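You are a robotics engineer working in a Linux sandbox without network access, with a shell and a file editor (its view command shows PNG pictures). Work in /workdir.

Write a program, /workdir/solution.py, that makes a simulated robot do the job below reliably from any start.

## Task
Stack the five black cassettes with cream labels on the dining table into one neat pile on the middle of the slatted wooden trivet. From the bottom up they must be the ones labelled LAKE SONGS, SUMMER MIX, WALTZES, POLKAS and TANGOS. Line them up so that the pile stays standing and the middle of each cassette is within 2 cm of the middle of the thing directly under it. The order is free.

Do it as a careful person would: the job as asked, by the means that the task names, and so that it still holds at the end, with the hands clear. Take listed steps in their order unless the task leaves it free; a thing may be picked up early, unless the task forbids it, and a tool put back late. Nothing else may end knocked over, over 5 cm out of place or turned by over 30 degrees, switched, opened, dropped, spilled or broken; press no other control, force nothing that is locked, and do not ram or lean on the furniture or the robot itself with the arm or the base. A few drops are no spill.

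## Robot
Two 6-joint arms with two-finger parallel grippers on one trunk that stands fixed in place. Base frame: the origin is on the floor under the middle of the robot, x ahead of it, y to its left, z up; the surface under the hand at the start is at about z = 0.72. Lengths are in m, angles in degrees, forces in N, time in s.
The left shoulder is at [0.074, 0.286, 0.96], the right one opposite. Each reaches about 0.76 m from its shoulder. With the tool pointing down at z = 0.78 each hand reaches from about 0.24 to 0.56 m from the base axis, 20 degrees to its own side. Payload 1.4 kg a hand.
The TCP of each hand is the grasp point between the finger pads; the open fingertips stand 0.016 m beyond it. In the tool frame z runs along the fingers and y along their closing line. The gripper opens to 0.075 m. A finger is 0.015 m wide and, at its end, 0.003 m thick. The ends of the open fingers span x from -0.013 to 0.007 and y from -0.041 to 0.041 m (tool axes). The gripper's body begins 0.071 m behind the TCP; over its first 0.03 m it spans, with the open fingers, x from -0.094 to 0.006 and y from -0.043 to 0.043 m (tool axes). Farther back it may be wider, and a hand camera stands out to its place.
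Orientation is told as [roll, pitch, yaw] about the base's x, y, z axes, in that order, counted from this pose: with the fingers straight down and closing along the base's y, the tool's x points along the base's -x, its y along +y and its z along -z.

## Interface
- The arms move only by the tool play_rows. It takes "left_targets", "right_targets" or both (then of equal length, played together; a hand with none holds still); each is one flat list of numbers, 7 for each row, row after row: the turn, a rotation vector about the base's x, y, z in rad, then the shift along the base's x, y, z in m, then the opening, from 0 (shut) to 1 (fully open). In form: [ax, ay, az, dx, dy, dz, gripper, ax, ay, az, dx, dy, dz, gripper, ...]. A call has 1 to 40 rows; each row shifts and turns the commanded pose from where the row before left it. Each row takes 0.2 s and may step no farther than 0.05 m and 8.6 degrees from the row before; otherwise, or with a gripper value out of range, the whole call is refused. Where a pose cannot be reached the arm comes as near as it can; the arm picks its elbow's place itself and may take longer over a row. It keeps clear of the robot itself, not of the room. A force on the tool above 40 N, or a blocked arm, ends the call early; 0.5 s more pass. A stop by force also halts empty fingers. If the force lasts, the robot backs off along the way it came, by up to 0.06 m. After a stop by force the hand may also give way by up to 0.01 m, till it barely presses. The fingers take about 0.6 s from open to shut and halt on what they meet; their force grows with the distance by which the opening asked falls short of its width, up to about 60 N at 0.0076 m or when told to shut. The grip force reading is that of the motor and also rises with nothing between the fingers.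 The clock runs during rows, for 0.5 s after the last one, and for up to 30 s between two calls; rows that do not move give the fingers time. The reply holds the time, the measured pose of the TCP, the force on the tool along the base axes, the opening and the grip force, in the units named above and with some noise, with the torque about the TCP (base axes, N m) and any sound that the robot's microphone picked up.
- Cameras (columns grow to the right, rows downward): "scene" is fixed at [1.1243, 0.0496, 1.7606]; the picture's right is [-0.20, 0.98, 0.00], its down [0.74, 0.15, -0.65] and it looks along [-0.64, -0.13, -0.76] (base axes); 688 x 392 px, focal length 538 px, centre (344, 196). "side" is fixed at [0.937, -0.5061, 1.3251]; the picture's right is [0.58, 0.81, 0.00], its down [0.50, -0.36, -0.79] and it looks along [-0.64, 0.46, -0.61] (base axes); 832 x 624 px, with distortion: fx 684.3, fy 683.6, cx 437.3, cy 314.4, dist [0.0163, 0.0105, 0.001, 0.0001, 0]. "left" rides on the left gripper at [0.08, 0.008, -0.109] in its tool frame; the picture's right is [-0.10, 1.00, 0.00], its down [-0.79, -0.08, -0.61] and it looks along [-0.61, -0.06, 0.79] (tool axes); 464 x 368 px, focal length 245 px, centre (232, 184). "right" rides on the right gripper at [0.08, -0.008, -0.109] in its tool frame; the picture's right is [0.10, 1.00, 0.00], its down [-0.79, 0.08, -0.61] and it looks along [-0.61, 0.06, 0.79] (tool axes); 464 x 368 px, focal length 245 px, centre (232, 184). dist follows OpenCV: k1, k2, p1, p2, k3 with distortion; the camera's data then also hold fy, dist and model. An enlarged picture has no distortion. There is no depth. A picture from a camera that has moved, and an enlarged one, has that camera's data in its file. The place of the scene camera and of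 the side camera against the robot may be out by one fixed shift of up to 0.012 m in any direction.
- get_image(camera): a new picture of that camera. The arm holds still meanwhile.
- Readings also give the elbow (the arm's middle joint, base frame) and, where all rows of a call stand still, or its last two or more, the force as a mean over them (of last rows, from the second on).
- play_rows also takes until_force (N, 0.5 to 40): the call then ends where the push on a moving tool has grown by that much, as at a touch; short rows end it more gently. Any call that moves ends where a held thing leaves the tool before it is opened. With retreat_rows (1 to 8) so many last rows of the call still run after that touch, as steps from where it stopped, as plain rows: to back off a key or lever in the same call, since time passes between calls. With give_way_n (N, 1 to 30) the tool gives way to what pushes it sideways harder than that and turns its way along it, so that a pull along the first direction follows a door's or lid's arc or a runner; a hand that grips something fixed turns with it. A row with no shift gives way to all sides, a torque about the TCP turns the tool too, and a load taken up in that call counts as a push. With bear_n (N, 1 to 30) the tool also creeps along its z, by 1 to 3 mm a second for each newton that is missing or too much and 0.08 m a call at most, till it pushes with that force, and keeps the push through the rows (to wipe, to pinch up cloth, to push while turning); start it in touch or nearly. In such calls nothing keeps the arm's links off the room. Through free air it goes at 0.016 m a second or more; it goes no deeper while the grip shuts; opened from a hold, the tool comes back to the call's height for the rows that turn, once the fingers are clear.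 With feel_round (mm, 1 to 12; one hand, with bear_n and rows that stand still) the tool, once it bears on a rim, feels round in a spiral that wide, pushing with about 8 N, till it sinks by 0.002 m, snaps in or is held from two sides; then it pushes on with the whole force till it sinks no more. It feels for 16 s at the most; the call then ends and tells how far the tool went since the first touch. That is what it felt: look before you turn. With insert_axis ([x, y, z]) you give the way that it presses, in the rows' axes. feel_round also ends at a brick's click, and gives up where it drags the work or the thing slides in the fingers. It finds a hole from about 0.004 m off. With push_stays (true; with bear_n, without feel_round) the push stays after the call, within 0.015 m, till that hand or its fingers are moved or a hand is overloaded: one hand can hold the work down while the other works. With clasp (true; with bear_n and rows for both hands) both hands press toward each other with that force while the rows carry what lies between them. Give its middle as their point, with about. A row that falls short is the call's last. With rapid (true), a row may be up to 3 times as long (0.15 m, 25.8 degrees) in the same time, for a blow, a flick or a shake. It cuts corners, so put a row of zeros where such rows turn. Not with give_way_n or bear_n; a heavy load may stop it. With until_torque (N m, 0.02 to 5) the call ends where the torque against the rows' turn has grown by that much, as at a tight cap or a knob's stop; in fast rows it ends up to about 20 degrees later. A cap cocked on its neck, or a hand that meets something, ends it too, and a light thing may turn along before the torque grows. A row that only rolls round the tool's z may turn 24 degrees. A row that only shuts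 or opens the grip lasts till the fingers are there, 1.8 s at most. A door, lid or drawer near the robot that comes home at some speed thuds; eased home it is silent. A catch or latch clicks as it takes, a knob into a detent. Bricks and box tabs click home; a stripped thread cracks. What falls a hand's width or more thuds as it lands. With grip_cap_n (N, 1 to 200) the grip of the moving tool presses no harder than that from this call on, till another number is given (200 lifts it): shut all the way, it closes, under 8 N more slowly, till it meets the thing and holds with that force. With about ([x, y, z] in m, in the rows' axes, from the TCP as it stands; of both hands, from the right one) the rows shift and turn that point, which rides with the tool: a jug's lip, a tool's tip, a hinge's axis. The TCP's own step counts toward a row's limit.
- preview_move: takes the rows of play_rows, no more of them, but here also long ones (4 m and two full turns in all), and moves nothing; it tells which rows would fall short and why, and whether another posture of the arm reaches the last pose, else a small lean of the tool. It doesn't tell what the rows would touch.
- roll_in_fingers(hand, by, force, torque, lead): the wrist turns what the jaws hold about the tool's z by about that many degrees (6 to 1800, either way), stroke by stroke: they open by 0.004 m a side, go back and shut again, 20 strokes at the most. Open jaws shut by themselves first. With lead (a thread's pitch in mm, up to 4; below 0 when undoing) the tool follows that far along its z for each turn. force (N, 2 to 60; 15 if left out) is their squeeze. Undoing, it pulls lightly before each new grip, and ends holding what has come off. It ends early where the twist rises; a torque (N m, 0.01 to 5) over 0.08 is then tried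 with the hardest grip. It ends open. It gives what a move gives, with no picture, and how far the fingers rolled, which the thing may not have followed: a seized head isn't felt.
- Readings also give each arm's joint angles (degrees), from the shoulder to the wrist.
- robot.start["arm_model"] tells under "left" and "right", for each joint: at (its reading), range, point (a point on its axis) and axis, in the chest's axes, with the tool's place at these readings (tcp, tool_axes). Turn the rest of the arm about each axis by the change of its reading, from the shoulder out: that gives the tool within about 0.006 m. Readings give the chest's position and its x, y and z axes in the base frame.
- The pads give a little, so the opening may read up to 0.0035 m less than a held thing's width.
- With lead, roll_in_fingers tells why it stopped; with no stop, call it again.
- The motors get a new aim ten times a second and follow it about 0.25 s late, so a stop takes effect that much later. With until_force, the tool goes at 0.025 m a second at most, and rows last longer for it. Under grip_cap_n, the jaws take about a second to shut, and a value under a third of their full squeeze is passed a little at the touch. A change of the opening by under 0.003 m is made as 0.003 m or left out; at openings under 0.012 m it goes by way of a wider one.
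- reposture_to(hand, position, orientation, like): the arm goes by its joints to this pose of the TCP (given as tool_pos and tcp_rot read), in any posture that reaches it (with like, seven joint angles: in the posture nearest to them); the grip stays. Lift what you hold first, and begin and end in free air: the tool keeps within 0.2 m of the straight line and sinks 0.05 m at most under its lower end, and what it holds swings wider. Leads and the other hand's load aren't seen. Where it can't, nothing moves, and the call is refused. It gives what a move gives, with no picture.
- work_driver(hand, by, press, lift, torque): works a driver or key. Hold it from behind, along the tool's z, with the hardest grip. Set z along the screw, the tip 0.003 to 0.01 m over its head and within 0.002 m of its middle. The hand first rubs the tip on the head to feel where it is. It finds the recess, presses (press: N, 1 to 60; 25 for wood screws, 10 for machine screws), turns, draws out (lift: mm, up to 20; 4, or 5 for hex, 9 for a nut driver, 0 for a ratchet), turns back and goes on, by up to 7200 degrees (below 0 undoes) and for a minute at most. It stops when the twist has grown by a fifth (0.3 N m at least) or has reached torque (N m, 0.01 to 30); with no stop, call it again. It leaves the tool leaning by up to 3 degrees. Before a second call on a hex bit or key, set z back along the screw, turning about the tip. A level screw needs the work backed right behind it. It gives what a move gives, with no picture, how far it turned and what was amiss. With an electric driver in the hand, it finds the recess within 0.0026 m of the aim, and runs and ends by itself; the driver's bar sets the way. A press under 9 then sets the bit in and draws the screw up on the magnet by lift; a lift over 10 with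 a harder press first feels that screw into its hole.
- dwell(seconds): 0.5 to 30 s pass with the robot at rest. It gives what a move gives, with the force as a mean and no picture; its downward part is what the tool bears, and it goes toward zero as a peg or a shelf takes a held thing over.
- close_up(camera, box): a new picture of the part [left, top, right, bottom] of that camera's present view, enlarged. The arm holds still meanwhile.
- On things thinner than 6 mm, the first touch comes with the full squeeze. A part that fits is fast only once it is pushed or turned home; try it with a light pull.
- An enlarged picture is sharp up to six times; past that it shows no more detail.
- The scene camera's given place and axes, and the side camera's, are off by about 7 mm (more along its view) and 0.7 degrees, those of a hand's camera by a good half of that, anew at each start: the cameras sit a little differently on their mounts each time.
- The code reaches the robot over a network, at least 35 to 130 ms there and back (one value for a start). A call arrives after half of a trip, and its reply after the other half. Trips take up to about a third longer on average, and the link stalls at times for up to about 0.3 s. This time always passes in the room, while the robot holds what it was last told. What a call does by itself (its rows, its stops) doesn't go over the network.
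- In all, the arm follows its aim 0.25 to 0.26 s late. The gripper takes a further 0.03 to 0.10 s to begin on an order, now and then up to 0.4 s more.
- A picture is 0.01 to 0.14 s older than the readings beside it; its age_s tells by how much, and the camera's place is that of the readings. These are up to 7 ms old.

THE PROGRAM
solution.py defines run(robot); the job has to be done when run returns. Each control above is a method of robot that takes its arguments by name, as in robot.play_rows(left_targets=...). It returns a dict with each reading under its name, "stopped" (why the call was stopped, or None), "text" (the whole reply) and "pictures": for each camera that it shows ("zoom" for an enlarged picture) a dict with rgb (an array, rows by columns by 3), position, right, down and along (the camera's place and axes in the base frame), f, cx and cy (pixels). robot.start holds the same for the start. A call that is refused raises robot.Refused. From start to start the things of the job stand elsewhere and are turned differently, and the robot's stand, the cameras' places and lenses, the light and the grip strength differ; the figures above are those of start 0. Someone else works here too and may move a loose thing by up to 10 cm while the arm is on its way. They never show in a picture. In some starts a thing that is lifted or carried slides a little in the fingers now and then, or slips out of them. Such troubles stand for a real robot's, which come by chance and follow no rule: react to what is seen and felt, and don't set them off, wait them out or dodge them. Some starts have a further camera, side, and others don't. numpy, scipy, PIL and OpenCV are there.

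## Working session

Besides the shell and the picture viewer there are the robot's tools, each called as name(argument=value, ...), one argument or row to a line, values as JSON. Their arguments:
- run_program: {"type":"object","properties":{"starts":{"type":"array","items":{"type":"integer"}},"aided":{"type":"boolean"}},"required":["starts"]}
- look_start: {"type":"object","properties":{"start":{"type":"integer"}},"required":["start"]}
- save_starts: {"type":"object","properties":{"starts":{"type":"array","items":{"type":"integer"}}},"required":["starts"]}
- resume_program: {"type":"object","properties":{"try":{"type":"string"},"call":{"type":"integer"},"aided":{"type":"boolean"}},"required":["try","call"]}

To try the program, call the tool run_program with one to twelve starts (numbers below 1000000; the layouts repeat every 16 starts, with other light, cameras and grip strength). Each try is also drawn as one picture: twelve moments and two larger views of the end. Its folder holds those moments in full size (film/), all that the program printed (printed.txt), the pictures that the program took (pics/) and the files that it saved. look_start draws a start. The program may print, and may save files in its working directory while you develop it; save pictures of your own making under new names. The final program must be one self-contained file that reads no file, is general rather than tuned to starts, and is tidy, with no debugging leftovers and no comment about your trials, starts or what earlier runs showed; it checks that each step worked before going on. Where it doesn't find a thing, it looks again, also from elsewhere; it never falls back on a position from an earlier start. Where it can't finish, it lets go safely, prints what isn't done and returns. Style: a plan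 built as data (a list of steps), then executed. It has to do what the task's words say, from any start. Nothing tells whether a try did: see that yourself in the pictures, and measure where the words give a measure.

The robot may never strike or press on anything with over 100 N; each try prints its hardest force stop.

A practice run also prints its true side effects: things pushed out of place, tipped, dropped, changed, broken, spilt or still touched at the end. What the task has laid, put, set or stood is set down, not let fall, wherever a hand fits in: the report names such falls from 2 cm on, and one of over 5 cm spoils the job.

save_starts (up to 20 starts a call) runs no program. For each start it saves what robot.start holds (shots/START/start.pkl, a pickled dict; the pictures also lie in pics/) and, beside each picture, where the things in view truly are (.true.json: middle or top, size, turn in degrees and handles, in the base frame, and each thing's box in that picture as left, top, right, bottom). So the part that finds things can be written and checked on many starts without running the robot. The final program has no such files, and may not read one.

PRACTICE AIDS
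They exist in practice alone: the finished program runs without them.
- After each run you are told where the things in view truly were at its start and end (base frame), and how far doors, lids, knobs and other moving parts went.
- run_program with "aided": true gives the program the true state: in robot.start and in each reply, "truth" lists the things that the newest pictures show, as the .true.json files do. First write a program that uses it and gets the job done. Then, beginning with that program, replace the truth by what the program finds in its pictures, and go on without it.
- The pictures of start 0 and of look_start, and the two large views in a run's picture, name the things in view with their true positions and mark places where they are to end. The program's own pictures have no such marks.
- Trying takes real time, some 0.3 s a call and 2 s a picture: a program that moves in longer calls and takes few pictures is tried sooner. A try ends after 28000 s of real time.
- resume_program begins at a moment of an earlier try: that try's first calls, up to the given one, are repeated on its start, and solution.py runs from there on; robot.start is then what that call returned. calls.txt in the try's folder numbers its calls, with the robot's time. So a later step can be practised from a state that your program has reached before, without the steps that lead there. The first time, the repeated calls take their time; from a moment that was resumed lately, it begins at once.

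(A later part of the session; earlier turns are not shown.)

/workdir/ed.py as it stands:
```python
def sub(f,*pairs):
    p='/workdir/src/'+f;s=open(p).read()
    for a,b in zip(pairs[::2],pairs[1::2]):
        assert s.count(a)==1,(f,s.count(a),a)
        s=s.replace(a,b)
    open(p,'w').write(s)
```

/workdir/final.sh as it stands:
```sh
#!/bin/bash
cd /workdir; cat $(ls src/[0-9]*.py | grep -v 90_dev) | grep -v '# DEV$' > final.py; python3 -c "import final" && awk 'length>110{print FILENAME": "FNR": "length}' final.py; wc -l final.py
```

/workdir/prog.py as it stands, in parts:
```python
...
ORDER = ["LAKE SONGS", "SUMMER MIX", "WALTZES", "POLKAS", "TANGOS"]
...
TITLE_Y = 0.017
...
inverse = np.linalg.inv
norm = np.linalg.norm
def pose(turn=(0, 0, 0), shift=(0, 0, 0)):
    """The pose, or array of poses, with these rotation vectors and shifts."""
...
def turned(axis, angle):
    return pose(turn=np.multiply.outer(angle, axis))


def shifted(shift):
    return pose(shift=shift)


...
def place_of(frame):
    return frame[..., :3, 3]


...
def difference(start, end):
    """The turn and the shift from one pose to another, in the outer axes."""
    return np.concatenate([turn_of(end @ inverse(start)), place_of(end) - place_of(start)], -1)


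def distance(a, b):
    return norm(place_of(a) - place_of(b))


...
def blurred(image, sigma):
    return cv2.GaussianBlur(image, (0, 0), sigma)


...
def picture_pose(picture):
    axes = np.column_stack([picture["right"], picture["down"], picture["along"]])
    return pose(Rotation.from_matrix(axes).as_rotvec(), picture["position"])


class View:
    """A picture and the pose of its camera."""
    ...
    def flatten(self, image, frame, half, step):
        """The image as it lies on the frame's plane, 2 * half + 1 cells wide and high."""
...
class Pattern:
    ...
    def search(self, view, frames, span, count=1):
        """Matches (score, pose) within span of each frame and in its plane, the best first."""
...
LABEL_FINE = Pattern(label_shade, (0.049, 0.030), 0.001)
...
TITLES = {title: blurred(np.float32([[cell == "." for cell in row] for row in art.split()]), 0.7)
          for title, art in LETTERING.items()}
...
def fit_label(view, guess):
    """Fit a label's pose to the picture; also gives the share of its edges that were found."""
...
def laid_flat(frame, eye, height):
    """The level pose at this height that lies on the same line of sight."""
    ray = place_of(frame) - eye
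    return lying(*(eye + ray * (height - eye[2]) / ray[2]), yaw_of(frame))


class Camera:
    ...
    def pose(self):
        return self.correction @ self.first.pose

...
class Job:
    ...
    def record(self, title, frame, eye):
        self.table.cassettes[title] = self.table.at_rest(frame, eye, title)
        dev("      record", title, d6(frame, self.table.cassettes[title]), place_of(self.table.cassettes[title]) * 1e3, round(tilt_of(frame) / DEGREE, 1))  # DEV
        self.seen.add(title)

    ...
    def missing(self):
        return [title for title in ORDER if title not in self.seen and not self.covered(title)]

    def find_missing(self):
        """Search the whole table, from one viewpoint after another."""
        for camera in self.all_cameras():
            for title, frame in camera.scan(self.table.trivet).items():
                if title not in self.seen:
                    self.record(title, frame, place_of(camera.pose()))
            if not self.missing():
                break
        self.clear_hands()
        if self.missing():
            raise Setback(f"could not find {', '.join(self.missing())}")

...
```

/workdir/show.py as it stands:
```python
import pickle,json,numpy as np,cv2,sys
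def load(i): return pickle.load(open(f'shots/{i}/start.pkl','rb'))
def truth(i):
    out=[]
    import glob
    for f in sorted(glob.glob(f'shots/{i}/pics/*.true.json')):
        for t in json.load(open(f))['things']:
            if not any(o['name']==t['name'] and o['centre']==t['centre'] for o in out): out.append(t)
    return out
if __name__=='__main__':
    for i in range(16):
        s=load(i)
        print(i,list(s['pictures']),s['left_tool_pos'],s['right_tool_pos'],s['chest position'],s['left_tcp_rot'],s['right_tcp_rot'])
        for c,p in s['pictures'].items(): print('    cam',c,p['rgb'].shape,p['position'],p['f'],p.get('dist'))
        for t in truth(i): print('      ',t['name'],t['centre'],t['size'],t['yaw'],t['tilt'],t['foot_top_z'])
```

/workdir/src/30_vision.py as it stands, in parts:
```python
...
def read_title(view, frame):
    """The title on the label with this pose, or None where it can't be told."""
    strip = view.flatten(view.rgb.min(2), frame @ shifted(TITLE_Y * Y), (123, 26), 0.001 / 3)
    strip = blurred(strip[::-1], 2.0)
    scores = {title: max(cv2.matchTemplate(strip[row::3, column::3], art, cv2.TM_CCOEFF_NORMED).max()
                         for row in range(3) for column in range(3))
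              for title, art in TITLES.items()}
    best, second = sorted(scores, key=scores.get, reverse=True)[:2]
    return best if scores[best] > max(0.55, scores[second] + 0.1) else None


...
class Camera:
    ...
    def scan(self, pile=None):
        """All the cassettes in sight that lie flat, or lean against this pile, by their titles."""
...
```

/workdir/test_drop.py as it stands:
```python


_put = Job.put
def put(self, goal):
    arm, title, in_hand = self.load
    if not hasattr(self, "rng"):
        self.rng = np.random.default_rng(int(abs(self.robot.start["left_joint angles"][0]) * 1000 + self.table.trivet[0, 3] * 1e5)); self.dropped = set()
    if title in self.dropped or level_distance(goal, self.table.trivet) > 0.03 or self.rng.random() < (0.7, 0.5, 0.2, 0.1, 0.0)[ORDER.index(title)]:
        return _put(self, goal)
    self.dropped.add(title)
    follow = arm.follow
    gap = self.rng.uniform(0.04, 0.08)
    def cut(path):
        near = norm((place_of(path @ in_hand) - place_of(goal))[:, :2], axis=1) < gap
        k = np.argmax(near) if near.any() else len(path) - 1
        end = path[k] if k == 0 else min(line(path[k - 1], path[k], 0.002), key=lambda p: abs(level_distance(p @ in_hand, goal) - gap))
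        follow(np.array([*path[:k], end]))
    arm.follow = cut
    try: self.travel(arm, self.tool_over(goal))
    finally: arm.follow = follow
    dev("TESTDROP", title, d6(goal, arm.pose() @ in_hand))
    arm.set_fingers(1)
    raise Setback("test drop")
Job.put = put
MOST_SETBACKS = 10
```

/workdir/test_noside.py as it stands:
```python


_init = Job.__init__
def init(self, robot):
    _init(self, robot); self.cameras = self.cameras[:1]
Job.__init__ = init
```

View /workdir/pics/b.png

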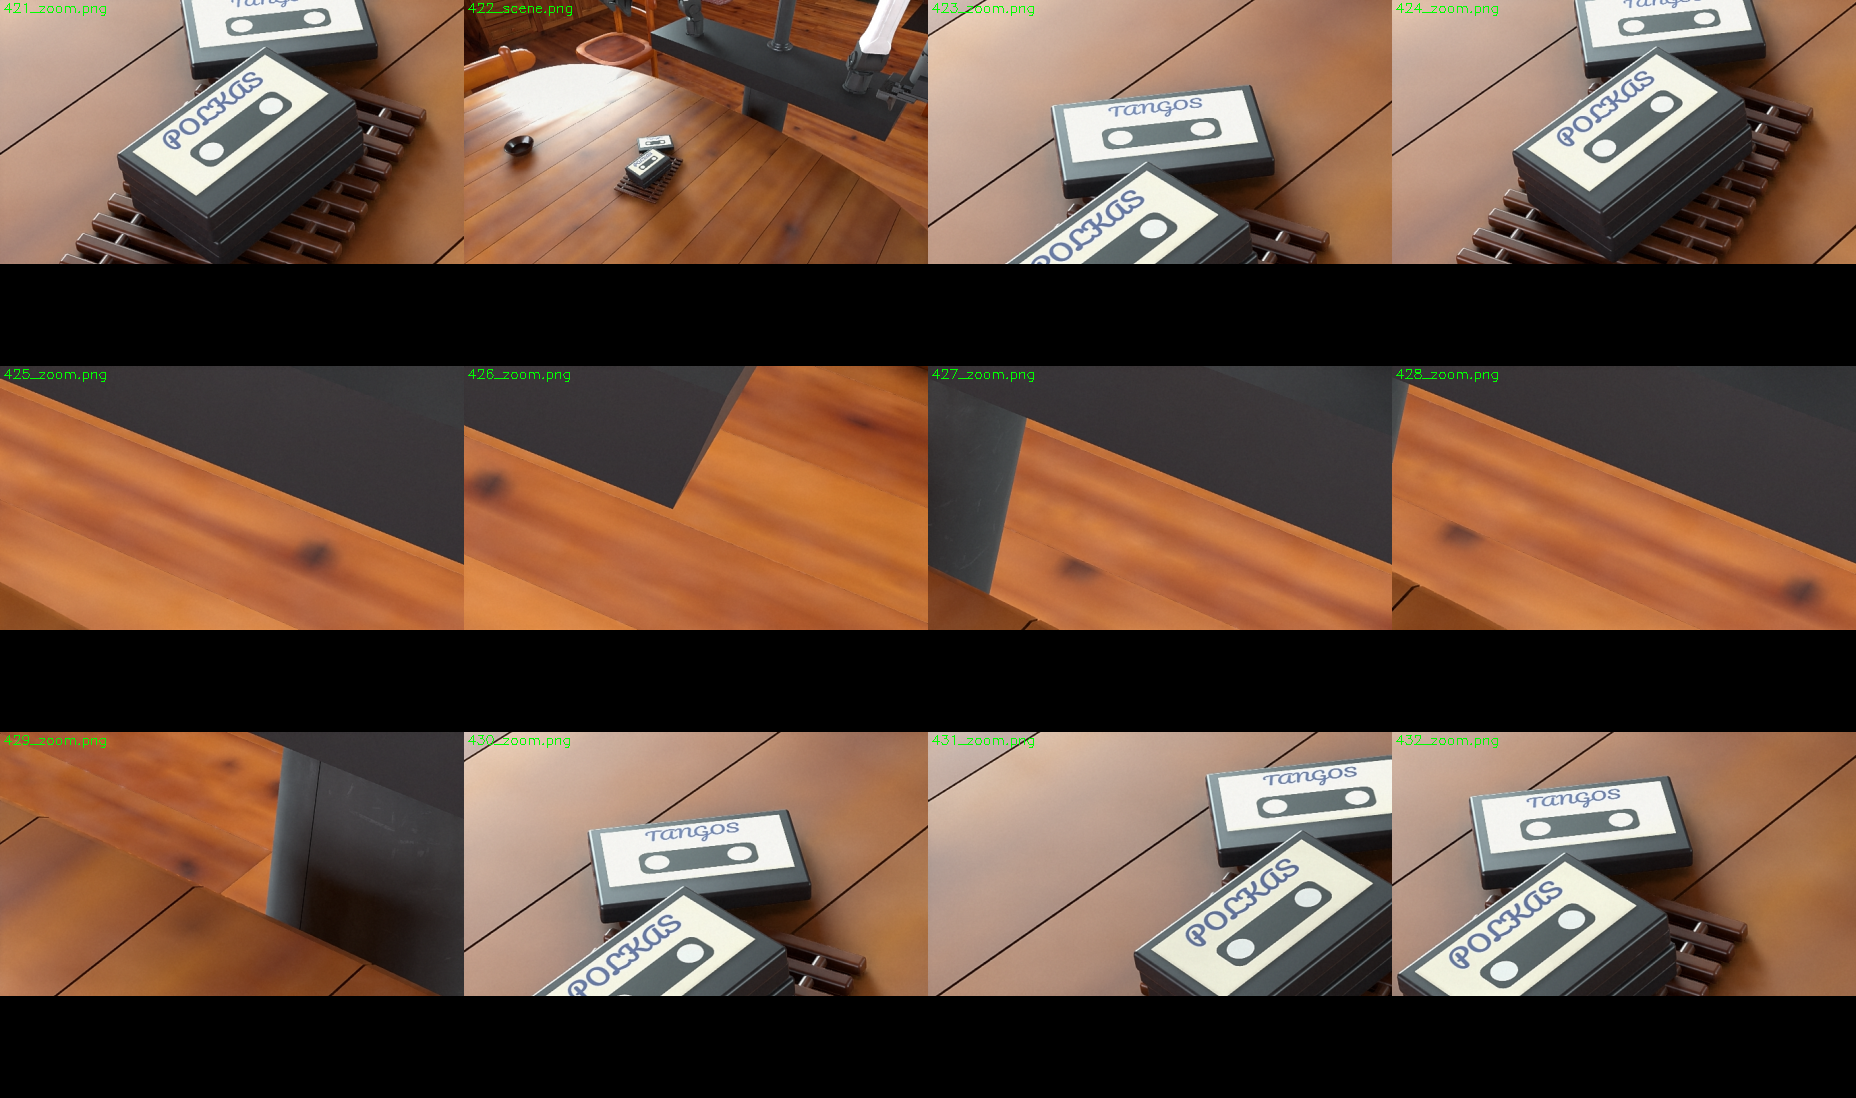

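View /workdir/pics/a.png

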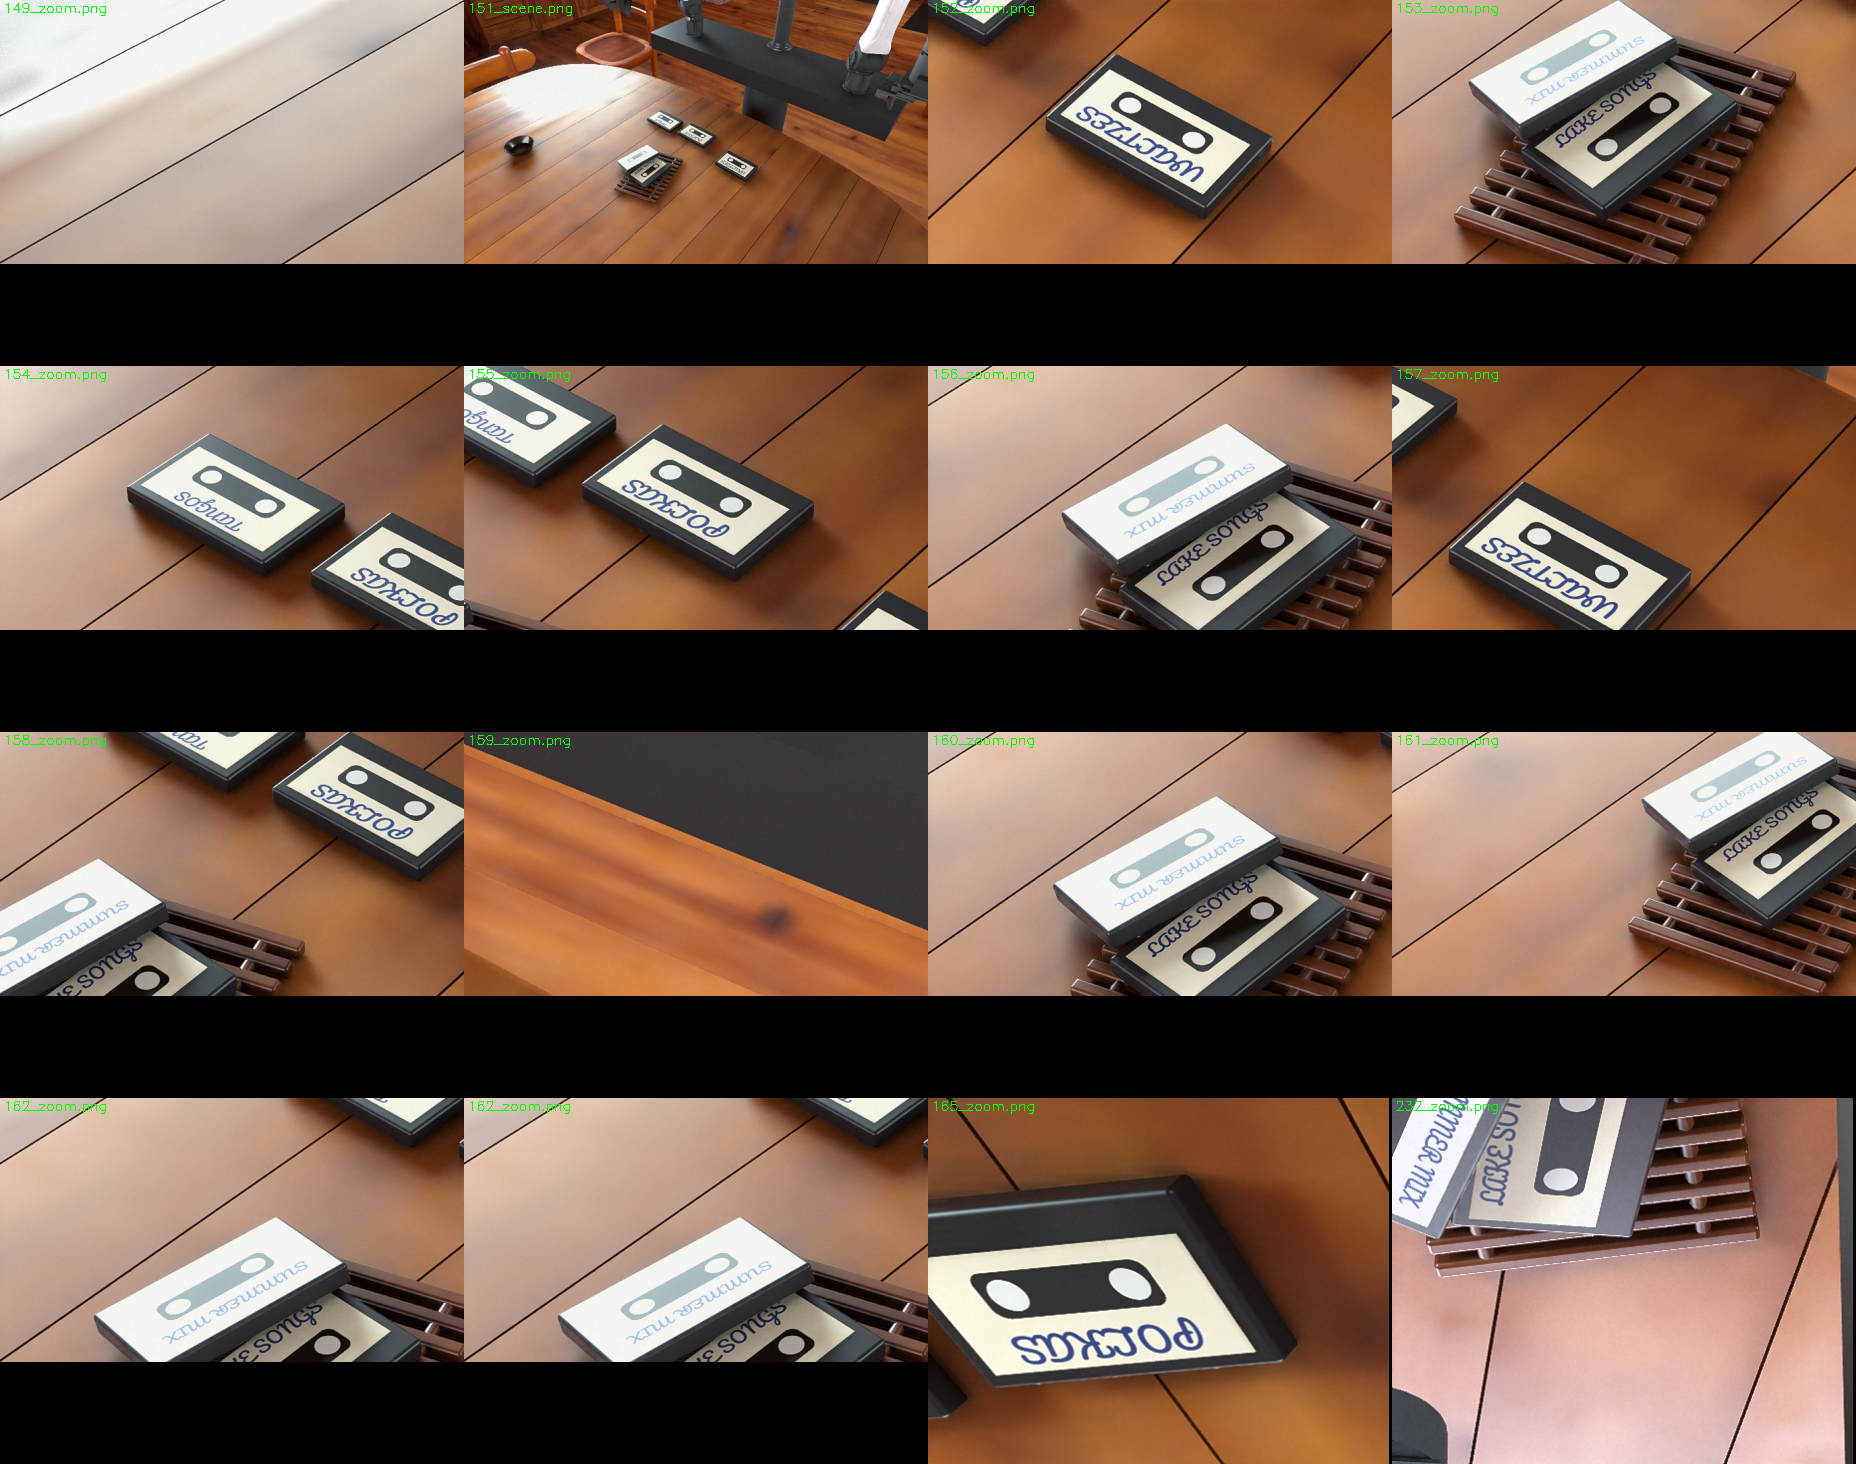

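```bash
cd /workdir && cat > t30.py <<'E'
from plansim import *
import prog,os
def scores(view,frame):
    strip = view.flatten(view.rgb.min(2), frame @ shifted(TITLE_Y * Y), (123, 26), 0.001 / 3)
    strip = blurred(strip[::-1], 2.0)
    return sorted([(max(cv2.matchTemplate(strip[r::3, c::3], art, cv2.TM_CCOEFF_NORMED).max() for r in range(3) for c in range(3)),t) for t,art in TITLES.items()],reverse=True)
def ld(f):
    j=json.load(open(f[:-4]+'.json'));j['rgb']=np.array(Image.open(f).convert('RGB'));return j
data=pickle.load(open('/tmp/gl.pkl','rb'));rng=np.random.default_rng(0)
true=[];false=[]
for i,cam,k,f,c,p,sh,t in data:
    j=ld(f);v=View(j,picture_pose(j));p,sh=fit_label(v,laid_flat(p,place_of(v.pose),.731) if sh<.9 else p)
    s=scores(v,p);true.append((s[0][0],s[0][0]-s[1][0],sh))
    for n in range(60):
        a=rng.uniform(0,6.28)
        g=shifted(rng.normal(size=3)*.012)@p@pose(rng.uniform(0,1)*np.array([np.cos(a),np.sin(a),0]))@turned(Z,rng.choice([0,np.pi])+rng.normal()*.5)
        g=LABEL_FINE.search(v,[g],.02)[0][1]
        try:q,share=fit_label(v,g)
        except Exception as e:print(e);continue
        if share>=.5 and (distance(q,p)>.01 or norm(difference(q,p)[:3])>.1):
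            s=scores(v,q);false.append((s[0][0],s[0][0]-s[1][0],share,s[0][1]==ORDER[k],LABEL_FINE.search(v,[q],0)[0][0],(inverse(q)@v.pose)[2,3]/distance(q,v.pose)))
true=np.array(true);false=np.array(false);np.set_printoptions(precision=2)
print('true',np.percentile(true,[0,1,5,50],axis=0));print(len(false));print(false[np.argsort(-false[:,0])][:30]);print(np.percentile(false,[50,90,99,100],axis=0))
w=false[(false[:,0]>.5)&(false[:,3]==0)];print(w)
E
timeout 570 python3 t30.py
```

```text
true [[0.93 0.43 0.97]
 [0.93 0.44 0.99]
 [0.94 0.44 1.  ]
 [0.96 0.46 1.  ]]
425
[[0.95 0.53 0.77 1.   0.84 0.97]
 [0.94 0.53 0.6  1.   0.85 0.82]
 [0.94 0.43 0.85 1.   0.82 0.98]
 [0.94 0.51 0.69 1.   0.8  0.89]
 [0.93 0.44 0.87 1.   0.85 0.93]
 [0.92 0.41 0.86 1.   0.85 0.92]
 [0.92 0.4  0.79 1.   0.82 0.86]
 [0.92 0.44 0.76 1.   0.79 0.94]
 [0.91 0.49 0.68 1.   0.8  0.92]
 [0.91 0.36 0.76 1.   0.8  0.83]
 [0.91 0.46 0.82 1.   0.86 0.94]
 [0.9  0.51 0.64 1.   0.82 0.88]
 [0.9  0.49 0.61 1.   0.81 0.83]
 [0.89 0.43 0.69 1.   0.79 0.84]
 [0.87 0.4  0.52 1.   0.6  0.79]
 [0.86 0.27 0.68 1.   0.7  0.79]
 [0.86 0.4  0.63 1.   0.75 0.95]
 [0.85 0.4  0.61 1.   0.66 0.81]
 [0.85 0.42 0.51 1.   0.7  0.66]
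 [0.85 0.35 0.67 1.   0.71 0.71]
 [0.83 0.45 0.65 1.   0.66 0.67]
 [0.81 0.4  0.6  1.   0.78 0.91]
 [0.81 0.36 0.75 1.   0.73 0.71]
 [0.78 0.27 0.67 1.   0.79 0.86]
 [0.71 0.29 0.61 1.   0.59 0.85]
 [0.71 0.32 0.61 1.   0.59 0.82]
 [0.71 0.2  0.66 1.   0.7  0.88]
 [0.67 0.13 0.54 1.   0.64 0.88]
 [0.64 0.19 0.69 1.   0.57 0.84]
 [0.63 0.37 0.71 1.   0.51 0.65]]
[[0.36 0.07 0.58 0.   0.53 0.74]
 [0.56 0.17 0.69 1.   0.61 0.9 ]
 [0.93 0.49 0.82 1.   0.83 0.97]
 [0.95 0.53 0.98 1.   0.86 0.98]]
[[0.56 0.14 0.67 0.   0.4  0.75]
 [0.55 0.09 0.65 0.   0.48 0.64]
 [0.55 0.13 0.58 0.   0.42 0.7 ]
 [0.55 0.13 0.58 0.   0.42 0.7 ]
 [0.55 0.12 0.58 0.   0.39 0.88]
 [0.56 0.12 0.82 0.   0.45 0.59]
 [0.56 0.12 0.82 0.   0.45 0.59]
 [0.54 0.11 0.55 0.   0.39 0.69]
 [0.56 0.13 0.58 0.   0.36 0.6 ]
 [0.56 0.13 0.58 0.   0.35 0.6 ]
 [0.56 0.14 0.58 0.   0.34 0.65]
 [0.55 0.12 0.52 0.   0.36 0.79]
 [0.54 0.11 0.53 0.   0.37 0.79]
 [0.56 0.14 0.64 0.   0.36 0.65]
 [0.55 0.13 0.58 0.   0.37 0.7 ]
 [0.56 0.14 0.58 0.   0.33 0.54]
 [0.56 0.13 0.58 0.   0.32 0.67]
 [0.56 0.13 0.58 0.   0.31 0.81]
 [0.62 0.08 0.51 0.   0.29 0.56]
 [0.55 0.14 0.67 0.   0.41 0.76]
 [0.55 0.14 0.62 0.   0.4  0.77]
 [0.56 0.14 0.59 0.   0.34 0.74]
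 [0.55 0.13 0.61 0.   0.4  0.76]
 [0.56 0.13 0.58 0.   0.33 0.85]
 [0.56 0.13 0.58 0.   0.36 0.71]
 [0.54 0.12 0.67 0.   0.4  0.81]
 [0.56 0.13 0.6  0.   0.36 0.69]
 [0.55 0.13 0.65 0.   0.36 0.78]
 [0.55 0.13 0.65 0.   0.36 0.78]
 [0.56 0.14 0.61 0.   0.38 0.7 ]
 [0.56 0.14 0.59 0.   0.35 0.73]
 [0.55 0.14 0.65 0.   0.38 0.78]
 [0.55 0.14 0.65 0.   0.39 0.78]
 [0.54 0.14 0.72 0.   0.49 0.57]
 [0.56 0.12 0.58 0.   0.37 0.94]
 [0.53 0.1  0.52 0.   0.43 0.97]
 [0.56 0.13 0.5  0.   0.35 0.91]
 [0.56 0.14 0.65 0.   0.34 0.81]
 [0.56 0.08 0.54 0.   0.19 0.65]
 [0.56 0.08 0.52 0.   0.16 0.59]
 [0.56 0.13 0.58 0.   0.31 0.87]
 [0.56 0.13 0.58 0.   0.31 0.87]
 [0.56 0.13 0.58 0.   0.31 0.87]
 [0.56 0.13 0.58 0.   0.31 0.87]
 [0.55 0.13 0.68 0.   0.39 0.95]
 [0.54 0.13 0.56 0.   0.38 0.76]
 [0.55 0.13 0.59 0.   0.35 0.77]
 [0.56 0.14 0.61 0.   0.35 0.7 ]
 [0.56 0.14 0.58 0.   0.33 0.76]
 [0.56 0.14 0.64 0.   0.34 0.79]
 [0.56 0.13 0.58 0.   0.3  0.64]
 [0.54 0.1  0.56 0.   0.33 0.81]
 [0.56 0.14 0.64 0.   0.39 0.84]
 [0.56 0.14 0.64 0.   0.39 0.84]
 [0.56 0.14 0.58 0.   0.36 0.84]
 [0.56 0.14 0.58 0.   0.36 0.84]
 [0.56 0.14 0.58 0.   0.36 0.84]
 [0.56 0.14 0.58 0.   0.36 0.84]
 [0.55 0.13 0.58 0.   0.39 0.79]
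 [0.55 0.13 0.66 0.   0.39 0.76]
 [0.54 0.1  0.62 0.   0.39 0.93]
 [0.55 0.11 0.68 0.   0.4  0.9 ]]
```

```bash
cd /workdir && cat > /tmp/e.py <<'E'
import sys;sys.path.insert(0,'/workdir')
from ed import sub
sub('30_vision.py','max(0.55, scores[second] + 0.1)','max(0.63, scores[second] + 0.2)')
sub('60_job.py',
'''            for title, frame in camera.scan(self.table.trivet).items():
                if title not in self.seen:
                    self.record(title, frame, place_of(camera.pose()))
''','''            found = camera.scan(self.table.trivet)
            for title in self.missing():
                if title in found:
                    self.record(title, found[title], place_of(camera.pose()))
''')
E
python3 /tmp/e.py && ./build.sh && ./final.sh && cat prog.py test_drop.py test_noside.py > solution.py
```

```text
1446 final.py
```

run_program(
  starts=[125,141,132,135,139,140,142,143,131,136],
)

```text
start 125: the program ran to its end; ended at 884 s after 823 calls; force stops 0; side effects: none; picture: runs/025_start125/film.png
truly, at the start (base frame, m): cassette middle [0.55, 0.324, 0.725], turned -90.0 degrees; slatted trivet middle [0.593, -0.013, 0.724], turned -163.0 degrees; cassette middle [0.615, -0.34, 0.725], turned -90.0 degrees; cassette middle [0.423, 0.146, 0.725], turned -90.0 degrees; cassette middle [0.393, -0.017, 0.725], turned -90.0 degrees; cassette middle [0.403, -0.139, 0.725], turned -90.0 degrees
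truly, at the end (base frame, m): cassette middle [0.593, -0.013, 0.733], turned 180.0 degrees; slatted trivet middle [0.593, -0.013, 0.724], turned -163.0 degrees; cassette middle [0.596, -0.012, 0.744], turned -179.0 degrees; cassette middle [0.595, -0.01, 0.755], turned -179.0 degrees; cassette middle [0.599, -0.009, 0.766], turned 179.0 degrees; cassette middle [0.597, -0.01, 0.777], turned 179.0 degrees
drag: SUMMER MIX is not where it was
put: test drop
put: test drop
put: the right arm was stopped: stopped in row 5 (right hand): the held thing left the tool; the commanded pose is now the measured one
put: test drop
All five cassettes are stacked.

start 141: the program ran to its end; ended at 425 s after 369 calls; force stops 0; side effects: none; picture: runs/025_start141/film.png
truly, at the start (base frame, m): cassette middle [0.55, 0.324, 0.725], turned -90.0 degrees; slatted trivet middle [0.593, -0.013, 0.724], turned -163.0 degrees; cassette middle [0.615, -0.34, 0.725], turned -90.0 degrees; cassette middle [0.423, 0.146, 0.725], turned -90.0 degrees; cassette middle [0.393, -0.017, 0.725], turned -90.0 degrees; cassette middle [0.403, -0.139, 0.725], turned -90.0 degrees
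truly, at the end (base frame, m): cassette middle [0.595, -0.013, 0.733], turned -174.0 degrees; slatted trivet middle [0.593, -0.013, 0.724], turned -163.0 degrees; cassette middle [0.597, -0.012, 0.744], turned 7.0 degrees; cassette middle [0.595, -0.012, 0.755], turned -173.0 degrees; cassette middle [0.596, -0.012, 0.766], turned -173.0 degrees; cassette middle [0.596, -0.009, 0.777], turned -173.0 degrees
put: test drop
take: LAKE SONGS is not where it was
put: test drop
put: test drop
put: test drop
All five cassettes are stacked.

start 132: the program ran to its end; ended at 467 s after 414 calls; force stops 0; side effects: none; picture: runs/025_start132/film.png
truly, at the start (base frame, m): cassette middle [0.546, 0.268, 0.725], turned -90.0 degrees; slatted trivet middle [0.67, -0.052, 0.724], turned -137.0 degrees; cassette middle [0.542, -0.27, 0.725], turned -90.0 degrees; cassette middle [0.378, 0.098, 0.725], turned -90.0 degrees; cassette middle [0.477, -0.023, 0.725], turned -90.0 degrees; cassette middle [0.402, -0.201, 0.725], turned -90.0 degrees
truly, at the end (base frame, m): cassette middle [0.673, -0.054, 0.733], turned -164.0 degrees; slatted trivet middle [0.67, -0.052, 0.724], turned -137.0 degrees; cassette middle [0.676, -0.055, 0.744], turned -163.0 degrees; cassette middle [0.674, -0.056, 0.755], turned -163.0 degrees; cassette middle [0.676, -0.055, 0.766], turned -163.0 degrees; cassette middle [0.678, -0.055, 0.777], turned -162.0 degrees
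put: test drop
put: test drop
put: test drop
All five cassettes are stacked.

start 135: the program ran to its end; ended at 654 s after 511 calls; force stops 0; side effects: none; picture: runs/025_start135/film.png
truly, at the start (base frame, m): cassette middle [0.583, 0.26, 0.725], turned -90.0 degrees; slatted trivet middle [0.682, 0.013, 0.724], turned 144.0 degrees; cassette middle [0.613, -0.299, 0.725], turned -90.0 degrees; cassette middle [0.482, 0.097, 0.725], turned -90.0 degrees; cassette middle [0.392, -0.065, 0.725], turned -90.0 degrees; cassette middle [0.421, -0.268, 0.725], turned -90.0 degrees
truly, at the end (base frame, m): cassette middle [0.684, 0.01, 0.733], turned -25.0 degrees; slatted trivet middle [0.682, 0.013, 0.724], turned 144.0 degrees; cassette middle [0.685, 0.009, 0.744], turned 154.0 degrees; cassette middle [0.686, 0.011, 0.755], turned -28.0 degrees; cassette middle [0.688, 0.013, 0.766], turned -27.0 degrees; cassette middle [0.688, 0.011, 0.777], turned -27.0 degrees
take: the fingers did not get down beside LAKE SONGS
put: test drop
put: test drop
put: test drop
put: test drop
All five cassettes are stacked.

start 139: the program ran to its end; ended at 405 s after 358 calls; force stops 0; side effects: none; picture: runs/025_start139/film.png
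truly, at the start (base frame, m): cassette middle [0.49, 0.254, 0.725], turned -90.0 degrees; slatted trivet middle [0.595, -0.01, 0.724], turned -157.0 degrees; cassette middle [0.554, -0.275, 0.725], turned -90.0 degrees; cassette middle [0.356, 0.143, 0.725], turned -90.0 degrees; cassette middle [0.42, -0.113, 0.725], turned -90.0 degrees; cassette middle [0.466, -0.253, 0.725], turned -90.0 degrees
truly, at the end (base frame, m): cassette middle [0.596, -0.012, 0.733], turned 5.0 degrees; slatted trivet middle [0.595, -0.01, 0.724], turned -157.0 degrees; cassette middle [0.595, -0.012, 0.744], turned -174.0 degrees; cassette middle [0.598, -0.009, 0.755], turned -175.0 degrees; cassette middle [0.604, -0.004, 0.766], turned -177.0 degrees; cassette middle [0.601, -0.007, 0.777], turned -177.0 degrees
put: test drop
take: SUMMER MIX is not where it was
put: test drop
put: test drop
put: test drop
All five cassettes are stacked.

start 140: the program ran to its end; ended at 517 s after 435 calls; force stops 0; side effects: none; picture: runs/025_start140/film.png
truly, at the start (base frame, m): cassette middle [0.605, 0.268, 0.725], turned -90.0 degrees; slatted trivet middle [0.66, 0.016, 0.724], turned 32.0 degrees; cassette middle [0.544, -0.21, 0.725], turned -90.0 degrees; cassette middle [0.399, 0.235, 0.725], turned -90.0 degrees; cassette middle [0.37, 0.054, 0.725], turned -90.0 degrees; cassette middle [0.39, -0.084, 0.725], turned -90.0 degrees
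truly, at the end (base frame, m): cassette middle [0.659, 0.016, 0.733], turned -1.0 degrees; slatted trivet middle [0.66, 0.016, 0.724], turned 32.0 degrees; cassette middle [0.659, 0.016, 0.744], turned 179.0 degrees; cassette middle [0.66, 0.014, 0.755], turned -1.0 degrees; cassette middle [0.661, 0.014, 0.766], turned -2.0 degrees; cassette middle [0.661, 0.011, 0.777], turned -2.0 degrees
put: the left arm was stopped: stopped in row 10 (left hand): the held thing left the tool; the commanded pose is now the measured one
put: test drop
put: the right arm was stopped: stopped in row 7 (right hand): the held thing left the tool; the commanded pose is now the measured one
put: test drop
put: test drop
put: test drop
put: the left arm was stopped: stopped in row 7 (left hand): the held thing left the tool; the commanded pose is now the measured one
All five cassettes are stacked.

start 142: the program ran to its end; ended at 470 s after 399 calls; force stops 0; side effects: none; picture: runs/025_start142/film.png
truly, at the start (base frame, m): cassette middle [0.446, 0.194, 0.725], turned -90.0 degrees; slatted trivet middle [0.557, -0.05, 0.724], turned -131.0 degrees; cassette middle [0.531, -0.322, 0.725], turned -90.0 degrees; cassette middle [0.359, 0.148, 0.725], turned -90.0 degrees; cassette middle [0.327, -0.032, 0.725], turned -90.0 degrees; cassette middle [0.414, -0.184, 0.725], turned -90.0 degrees
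truly, at the end (base frame, m): cassette middle [0.56, -0.051, 0.733], turned -5.0 degrees; slatted trivet middle [0.557, -0.05, 0.724], turned -131.0 degrees; cassette middle [0.561, -0.05, 0.744], turned -5.0 degrees; cassette middle [0.562, -0.051, 0.755], turned 175.0 degrees; cassette middle [0.562, -0.049, 0.766], turned 175.0 degrees; cassette middle [0.562, -0.049, 0.777], turned 175.0 degrees
put: test drop
take: the fingers did not get down beside WALTZES
put: test drop
put: test drop
put: test drop
All five cassettes are stacked.

start 143: the program ran to its end; ended at 512 s after 480 calls; force stops 0; side effects: none; picture: runs/025_start143/film.png
truly, at the start (base frame, m): cassette middle [0.544, 0.32, 0.725], turned -90.0 degrees; slatted trivet middle [0.593, -0.115, 0.724], turned -26.0 degrees; cassette middle [0.511, -0.294, 0.725], turned -90.0 degrees; cassette middle [0.409, 0.136, 0.725], turned -90.0 degrees; cassette middle [0.328, -0.012, 0.725], turned -90.0 degrees; cassette middle [0.399, -0.137, 0.725], turned -90.0 degrees; small dish middle [0.76, -0.372, 0.731], turned -90.0 degrees
truly, at the end (base frame, m): cassette middle [0.593, -0.115, 0.733], turned 156.0 degrees; slatted trivet middle [0.593, -0.115, 0.724], turned -26.0 degrees; cassette middle [0.594, -0.115, 0.744], turned 156.0 degrees; cassette middle [0.599, -0.113, 0.755], turned 157.0 degrees; cassette middle [0.6, -0.113, 0.766], turned 157.0 degrees; cassette middle [0.596, -0.115, 0.777], turned 157.0 degrees
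take: LAKE SONGS is not where it was
put: test drop
put: test drop
put: test drop
All five cassettes are stacked.

start 131: the program ran to its end; ended at 480 s after 406 calls; force stops 0; side effects: none; picture: runs/025_start131/film.png
truly, at the start (base frame, m): cassette middle [0.43, 0.256, 0.725], turned -90.0 degrees; slatted trivet middle [0.555, -0.043, 0.724], turned 99.0 degrees; cassette middle [0.523, -0.389, 0.725], turned -90.0 degrees; cassette middle [0.311, 0.169, 0.725], turned -90.0 degrees; cassette middle [0.311, -0.024, 0.725], turned -90.0 degrees; cassette middle [0.331, -0.3, 0.725], turned -90.0 degrees
truly, at the end (base frame, m): cassette middle [0.557, -0.041, 0.733], turned 179.0 degrees; slatted trivet middle [0.555, -0.043, 0.724], turned 99.0 degrees; cassette middle [0.559, -0.041, 0.744], turned -1.0 degrees; cassette middle [0.565, -0.038, 0.755], turned -178.0 degrees; cassette middle [0.56, -0.038, 0.766], turned -178.0 degrees; cassette middle [0.56, -0.038, 0.777], turned 2.0 degrees
take: LAKE SONGS is not where it was
put: the right arm was stopped: stopped in row 7 (right hand): the held thing left the tool; the commanded pose is now the measured one
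put: test drop
put: test drop
put: test drop
take: the right arm was stopped: stopped in row 4 (right hand): the held thing left the tool; the commanded pose is now the measured one
All five cassettes are stacked.

start 136: the program ran to its end; ended at 435 s after 343 calls; force stops 0; side effects: none; picture: runs/025_start136/film.png
truly, at the start (base frame, m): cassette middle [0.563, 0.244, 0.725], turned -90.0 degrees; slatted trivet middle [0.561, -0.067, 0.724], turned -14.0 degrees; cassette middle [0.478, -0.334, 0.725], turned -90.0 degrees; cassette middle [0.265, 0.08, 0.725], turned -90.0 degrees; cassette middle [0.411, -0.09, 0.725], turned -90.0 degrees; cassette middle [0.278, -0.242, 0.725], turned -90.0 degrees
truly, at the end (base frame, m): cassette middle [0.561, -0.068, 0.733], turned -10.0 degrees; slatted trivet middle [0.561, -0.067, 0.724], turned -14.0 degrees; cassette middle [0.563, -0.067, 0.744], turned -10.0 degrees; cassette middle [0.564, -0.066, 0.755], turned 171.0 degrees; cassette middle [0.566, -0.06, 0.766], turned 167.0 degrees; cassette middle [0.565, -0.064, 0.777], turned 167.0 degrees
put: test drop
put: test drop
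put: test drop
drag: TANGOS is not where it was
All five cassettes are stacked.
```

```bash
cd /workdir && ./final.sh && cp final.py solution.py && grep -c "test drop\|DEV" solution.py; grep -E "FORCE|BLIND|PREVIEW|Error" runs/02[45]*/dev.txt | cut -c1-160; echo "== 125"; grep -E "way|SETBACK|TESTDROP|approach|dragged" runs/025_start125/dev.txt | cut -c1-130
```

```text
1446 final.py
0
runs/024_start122/dev.txt:299    BLIND guide TANGOS
runs/025_start135/dev.txt:93    BLIND guide LAKE SONGS
== 125
46    way LAKE SONGS None 3.43 ['take', 'put'] heading 0 inward 0.0
46    approach LAKE SONGS left lean 44 [ 7.5 -0.   6. ]
83    way SUMMER MIX None 4.51 ['drag'] heading 180 inward 0.0014
83    approach SUMMER MIX right lean 44 [ 0.  42.2  7. ]
91 SETBACK drag SUMMER MIX is not where it was 
111    way SUMMER MIX None 8.62 ['drag'] heading 180 inward 0.0013
111    approach SUMMER MIX right lean 44 [ -0.  -14.5  18. ]
123    dragged [-1.1 -1.4 -0.8]mm [ 0.   0.  -0.1]deg [-3.0, -1.1, -0.2]
144    way SUMMER MIX None 10.63 ['drag'] heading 180 inward 0.0014
144    approach SUMMER MIX right lean 44 [ -0.  -14.5  18. ]
156    dragged [ 1.2 -2.1 -1.4]mm [-0.3 -0.  -0.2]deg [-1.4, -0.4, 0.1]
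177    way SUMMER MIX None 12.66 ['drag'] heading 180 inward 0.0013
177    approach SUMMER MIX right lean 44 [ -0.  -14.5  18. ]
188    dragged [ 0.6 -2.1 -0.6]mm [-0.2  0.3 -0.1]deg [2.4, -0.7, -1.3]
209    way SUMMER MIX None 14.73 ['drag'] heading 180 inward 0.0014
209    approach SUMMER MIX right lean 44 [ -0.  -14.5  18. ]
220    dragged [-0.7  0.1 -1.8]mm [-0.1  0.4  0. ]deg [0.5, 0.4, -1.3]
241    way SUMMER MIX None 16.75 ['drag'] heading 180 inward 0.0013
241    approach SUMMER MIX right lean 44 [ -0.  -14.5  18. ]
254    dragged [ 1.7 -0.2 -1.1]mm [-0.1 -0.1 -0.1]deg [0.3, 0.1, -0.6]
275    way SUMMER MIX None 18.63 ['drag'] heading 180 inward 0.0014
275    approach SUMMER MIX right lean 44 [ -0.  -14.5  18. ]
288    dragged [-0.4 -2.8 -2.6]mm [-0.   0.4  0.1]deg [-0.1, 0.4, -0.9]
309    way SUMMER MIX None 20.55 ['drag'] heading 180 inward 0.0013
309    approach SUMMER MIX right lean 44 [ -0.  -14.5  18. ]
320    dragged [ 2.5 -1.7 -0.5]mm [ 0.  -0.4 -0.2]deg [-1.7, -0.3, -1.5]
341    way SUMMER MIX None 22.52 ['drag'] heading 180 inward 0.0014
341    approach SUMMER MIX right lean 44 [ -0.  -14.5  18. ]
352    dragged [ 1.7 -2.  -1.4]mm [ 0.1 -0.2  0. ]deg [-0.8, 0.5, 1.6]
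373    way SUMMER MIX None 24.67 ['drag'] heading 180 inward 0.0014
373    approach SUMMER MIX right lean 44 [ -0.  -14.5  18. ]
388    dragged [ 0.1  0.6 -0.3]mm [-0.3  0.2 -0.2]deg [-0.6, -0.4, 1.1]
409    way SUMMER MIX None 26.63 ['drag'] heading 180 inward 0.0014
409    approach SUMMER MIX right lean 44 [ -0.  -14.5  18. ]
424    dragged [-0.  -0.2 -0.4]mm [-0.1  0.3  0.1]deg [1.4, 0.9, -2.8]
445    way SUMMER MIX None 4.91 ['drag'] heading 180 inward 0.0013
445    approach SUMMER MIX right lean 44 [ 0.  42.2  7. ]
457    dragged [ 0.7 -1.  -0.4]mm [-0.2 -0.1  0. ]deg [-3.6, -0.4, 1.2]
466    way SUMMER MIX None 2.19 ['take', 'put'] heading 180 inward 0.0014
466    approach SUMMER MIX right lean 40 [ 6.5 -0.   6.5]
484 TESTDROP SUMMER MIX [ -6.  -49.   13.9]mm [ 0.   0.7 15.8]deg
485 SETBACK put test drop 
573    way SUMMER MIX None 2.36 ['take', 'put'] heading -180 inward 0.0013
573    approach SUMMER MIX right lean 36 [29.4 -0.   6.9]
609    way WALTZES None 1.59 ['take', 'put'] heading -180 inward 0.0024
609    approach WALTZES right lean 40 [18.5 -0.   6.5]
626 TESTDROP WALTZES [-55.8  53.4  13.1]mm [-0.   0.5 29.9]deg
627 SETBACK put test drop 
644    way WALTZES None 1.82 ['take', 'put'] heading -179 inward 0.0025
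644    approach WALTZES right lean 36 [29.4 -0.   6.9]
674    way POLKAS None 1.59 ['take', 'put'] heading -179 inward 0.0025
674    approach POLKAS right lean 40 [18.5 -0.   6.5]
687 SETBACK put the right arm was stopped: stopped in row 5 (right hand): the held thing left the tool; the commanded pose is now 
693    way POLKAS None 1.6 ['take', 'put'] heading -179 inward 0.0025
693    approach POLKAS right lean 40 [18.5 -0.   6.5]
722    way TANGOS None 1.6 ['take', 'put'] heading -179 inward 0.0018
722    approach TANGOS right lean 40 [18.5 -0.   6.5]
737 TESTDROP TANGOS [-51.2 -33.9  16.8]mm [-0.1  0.1 25.6]deg
738 SETBACK put test drop 
768    way TANGOS None 6.09 ['drag'] heading -179 inward 0.0027
768    approach TANGOS right lean 12 [ 0.  45.3  8.7]
780    dragged [ 1.2 -0.9 -0.2]mm [-0.2 -0.1  0.2]deg [-2.0, -1.6, 1.0]
797    way TANGOS None 1.7 ['take', 'put'] heading 179 inward 0.0043
797    approach TANGOS right lean 40 [18.5 -0.   6.5]
```

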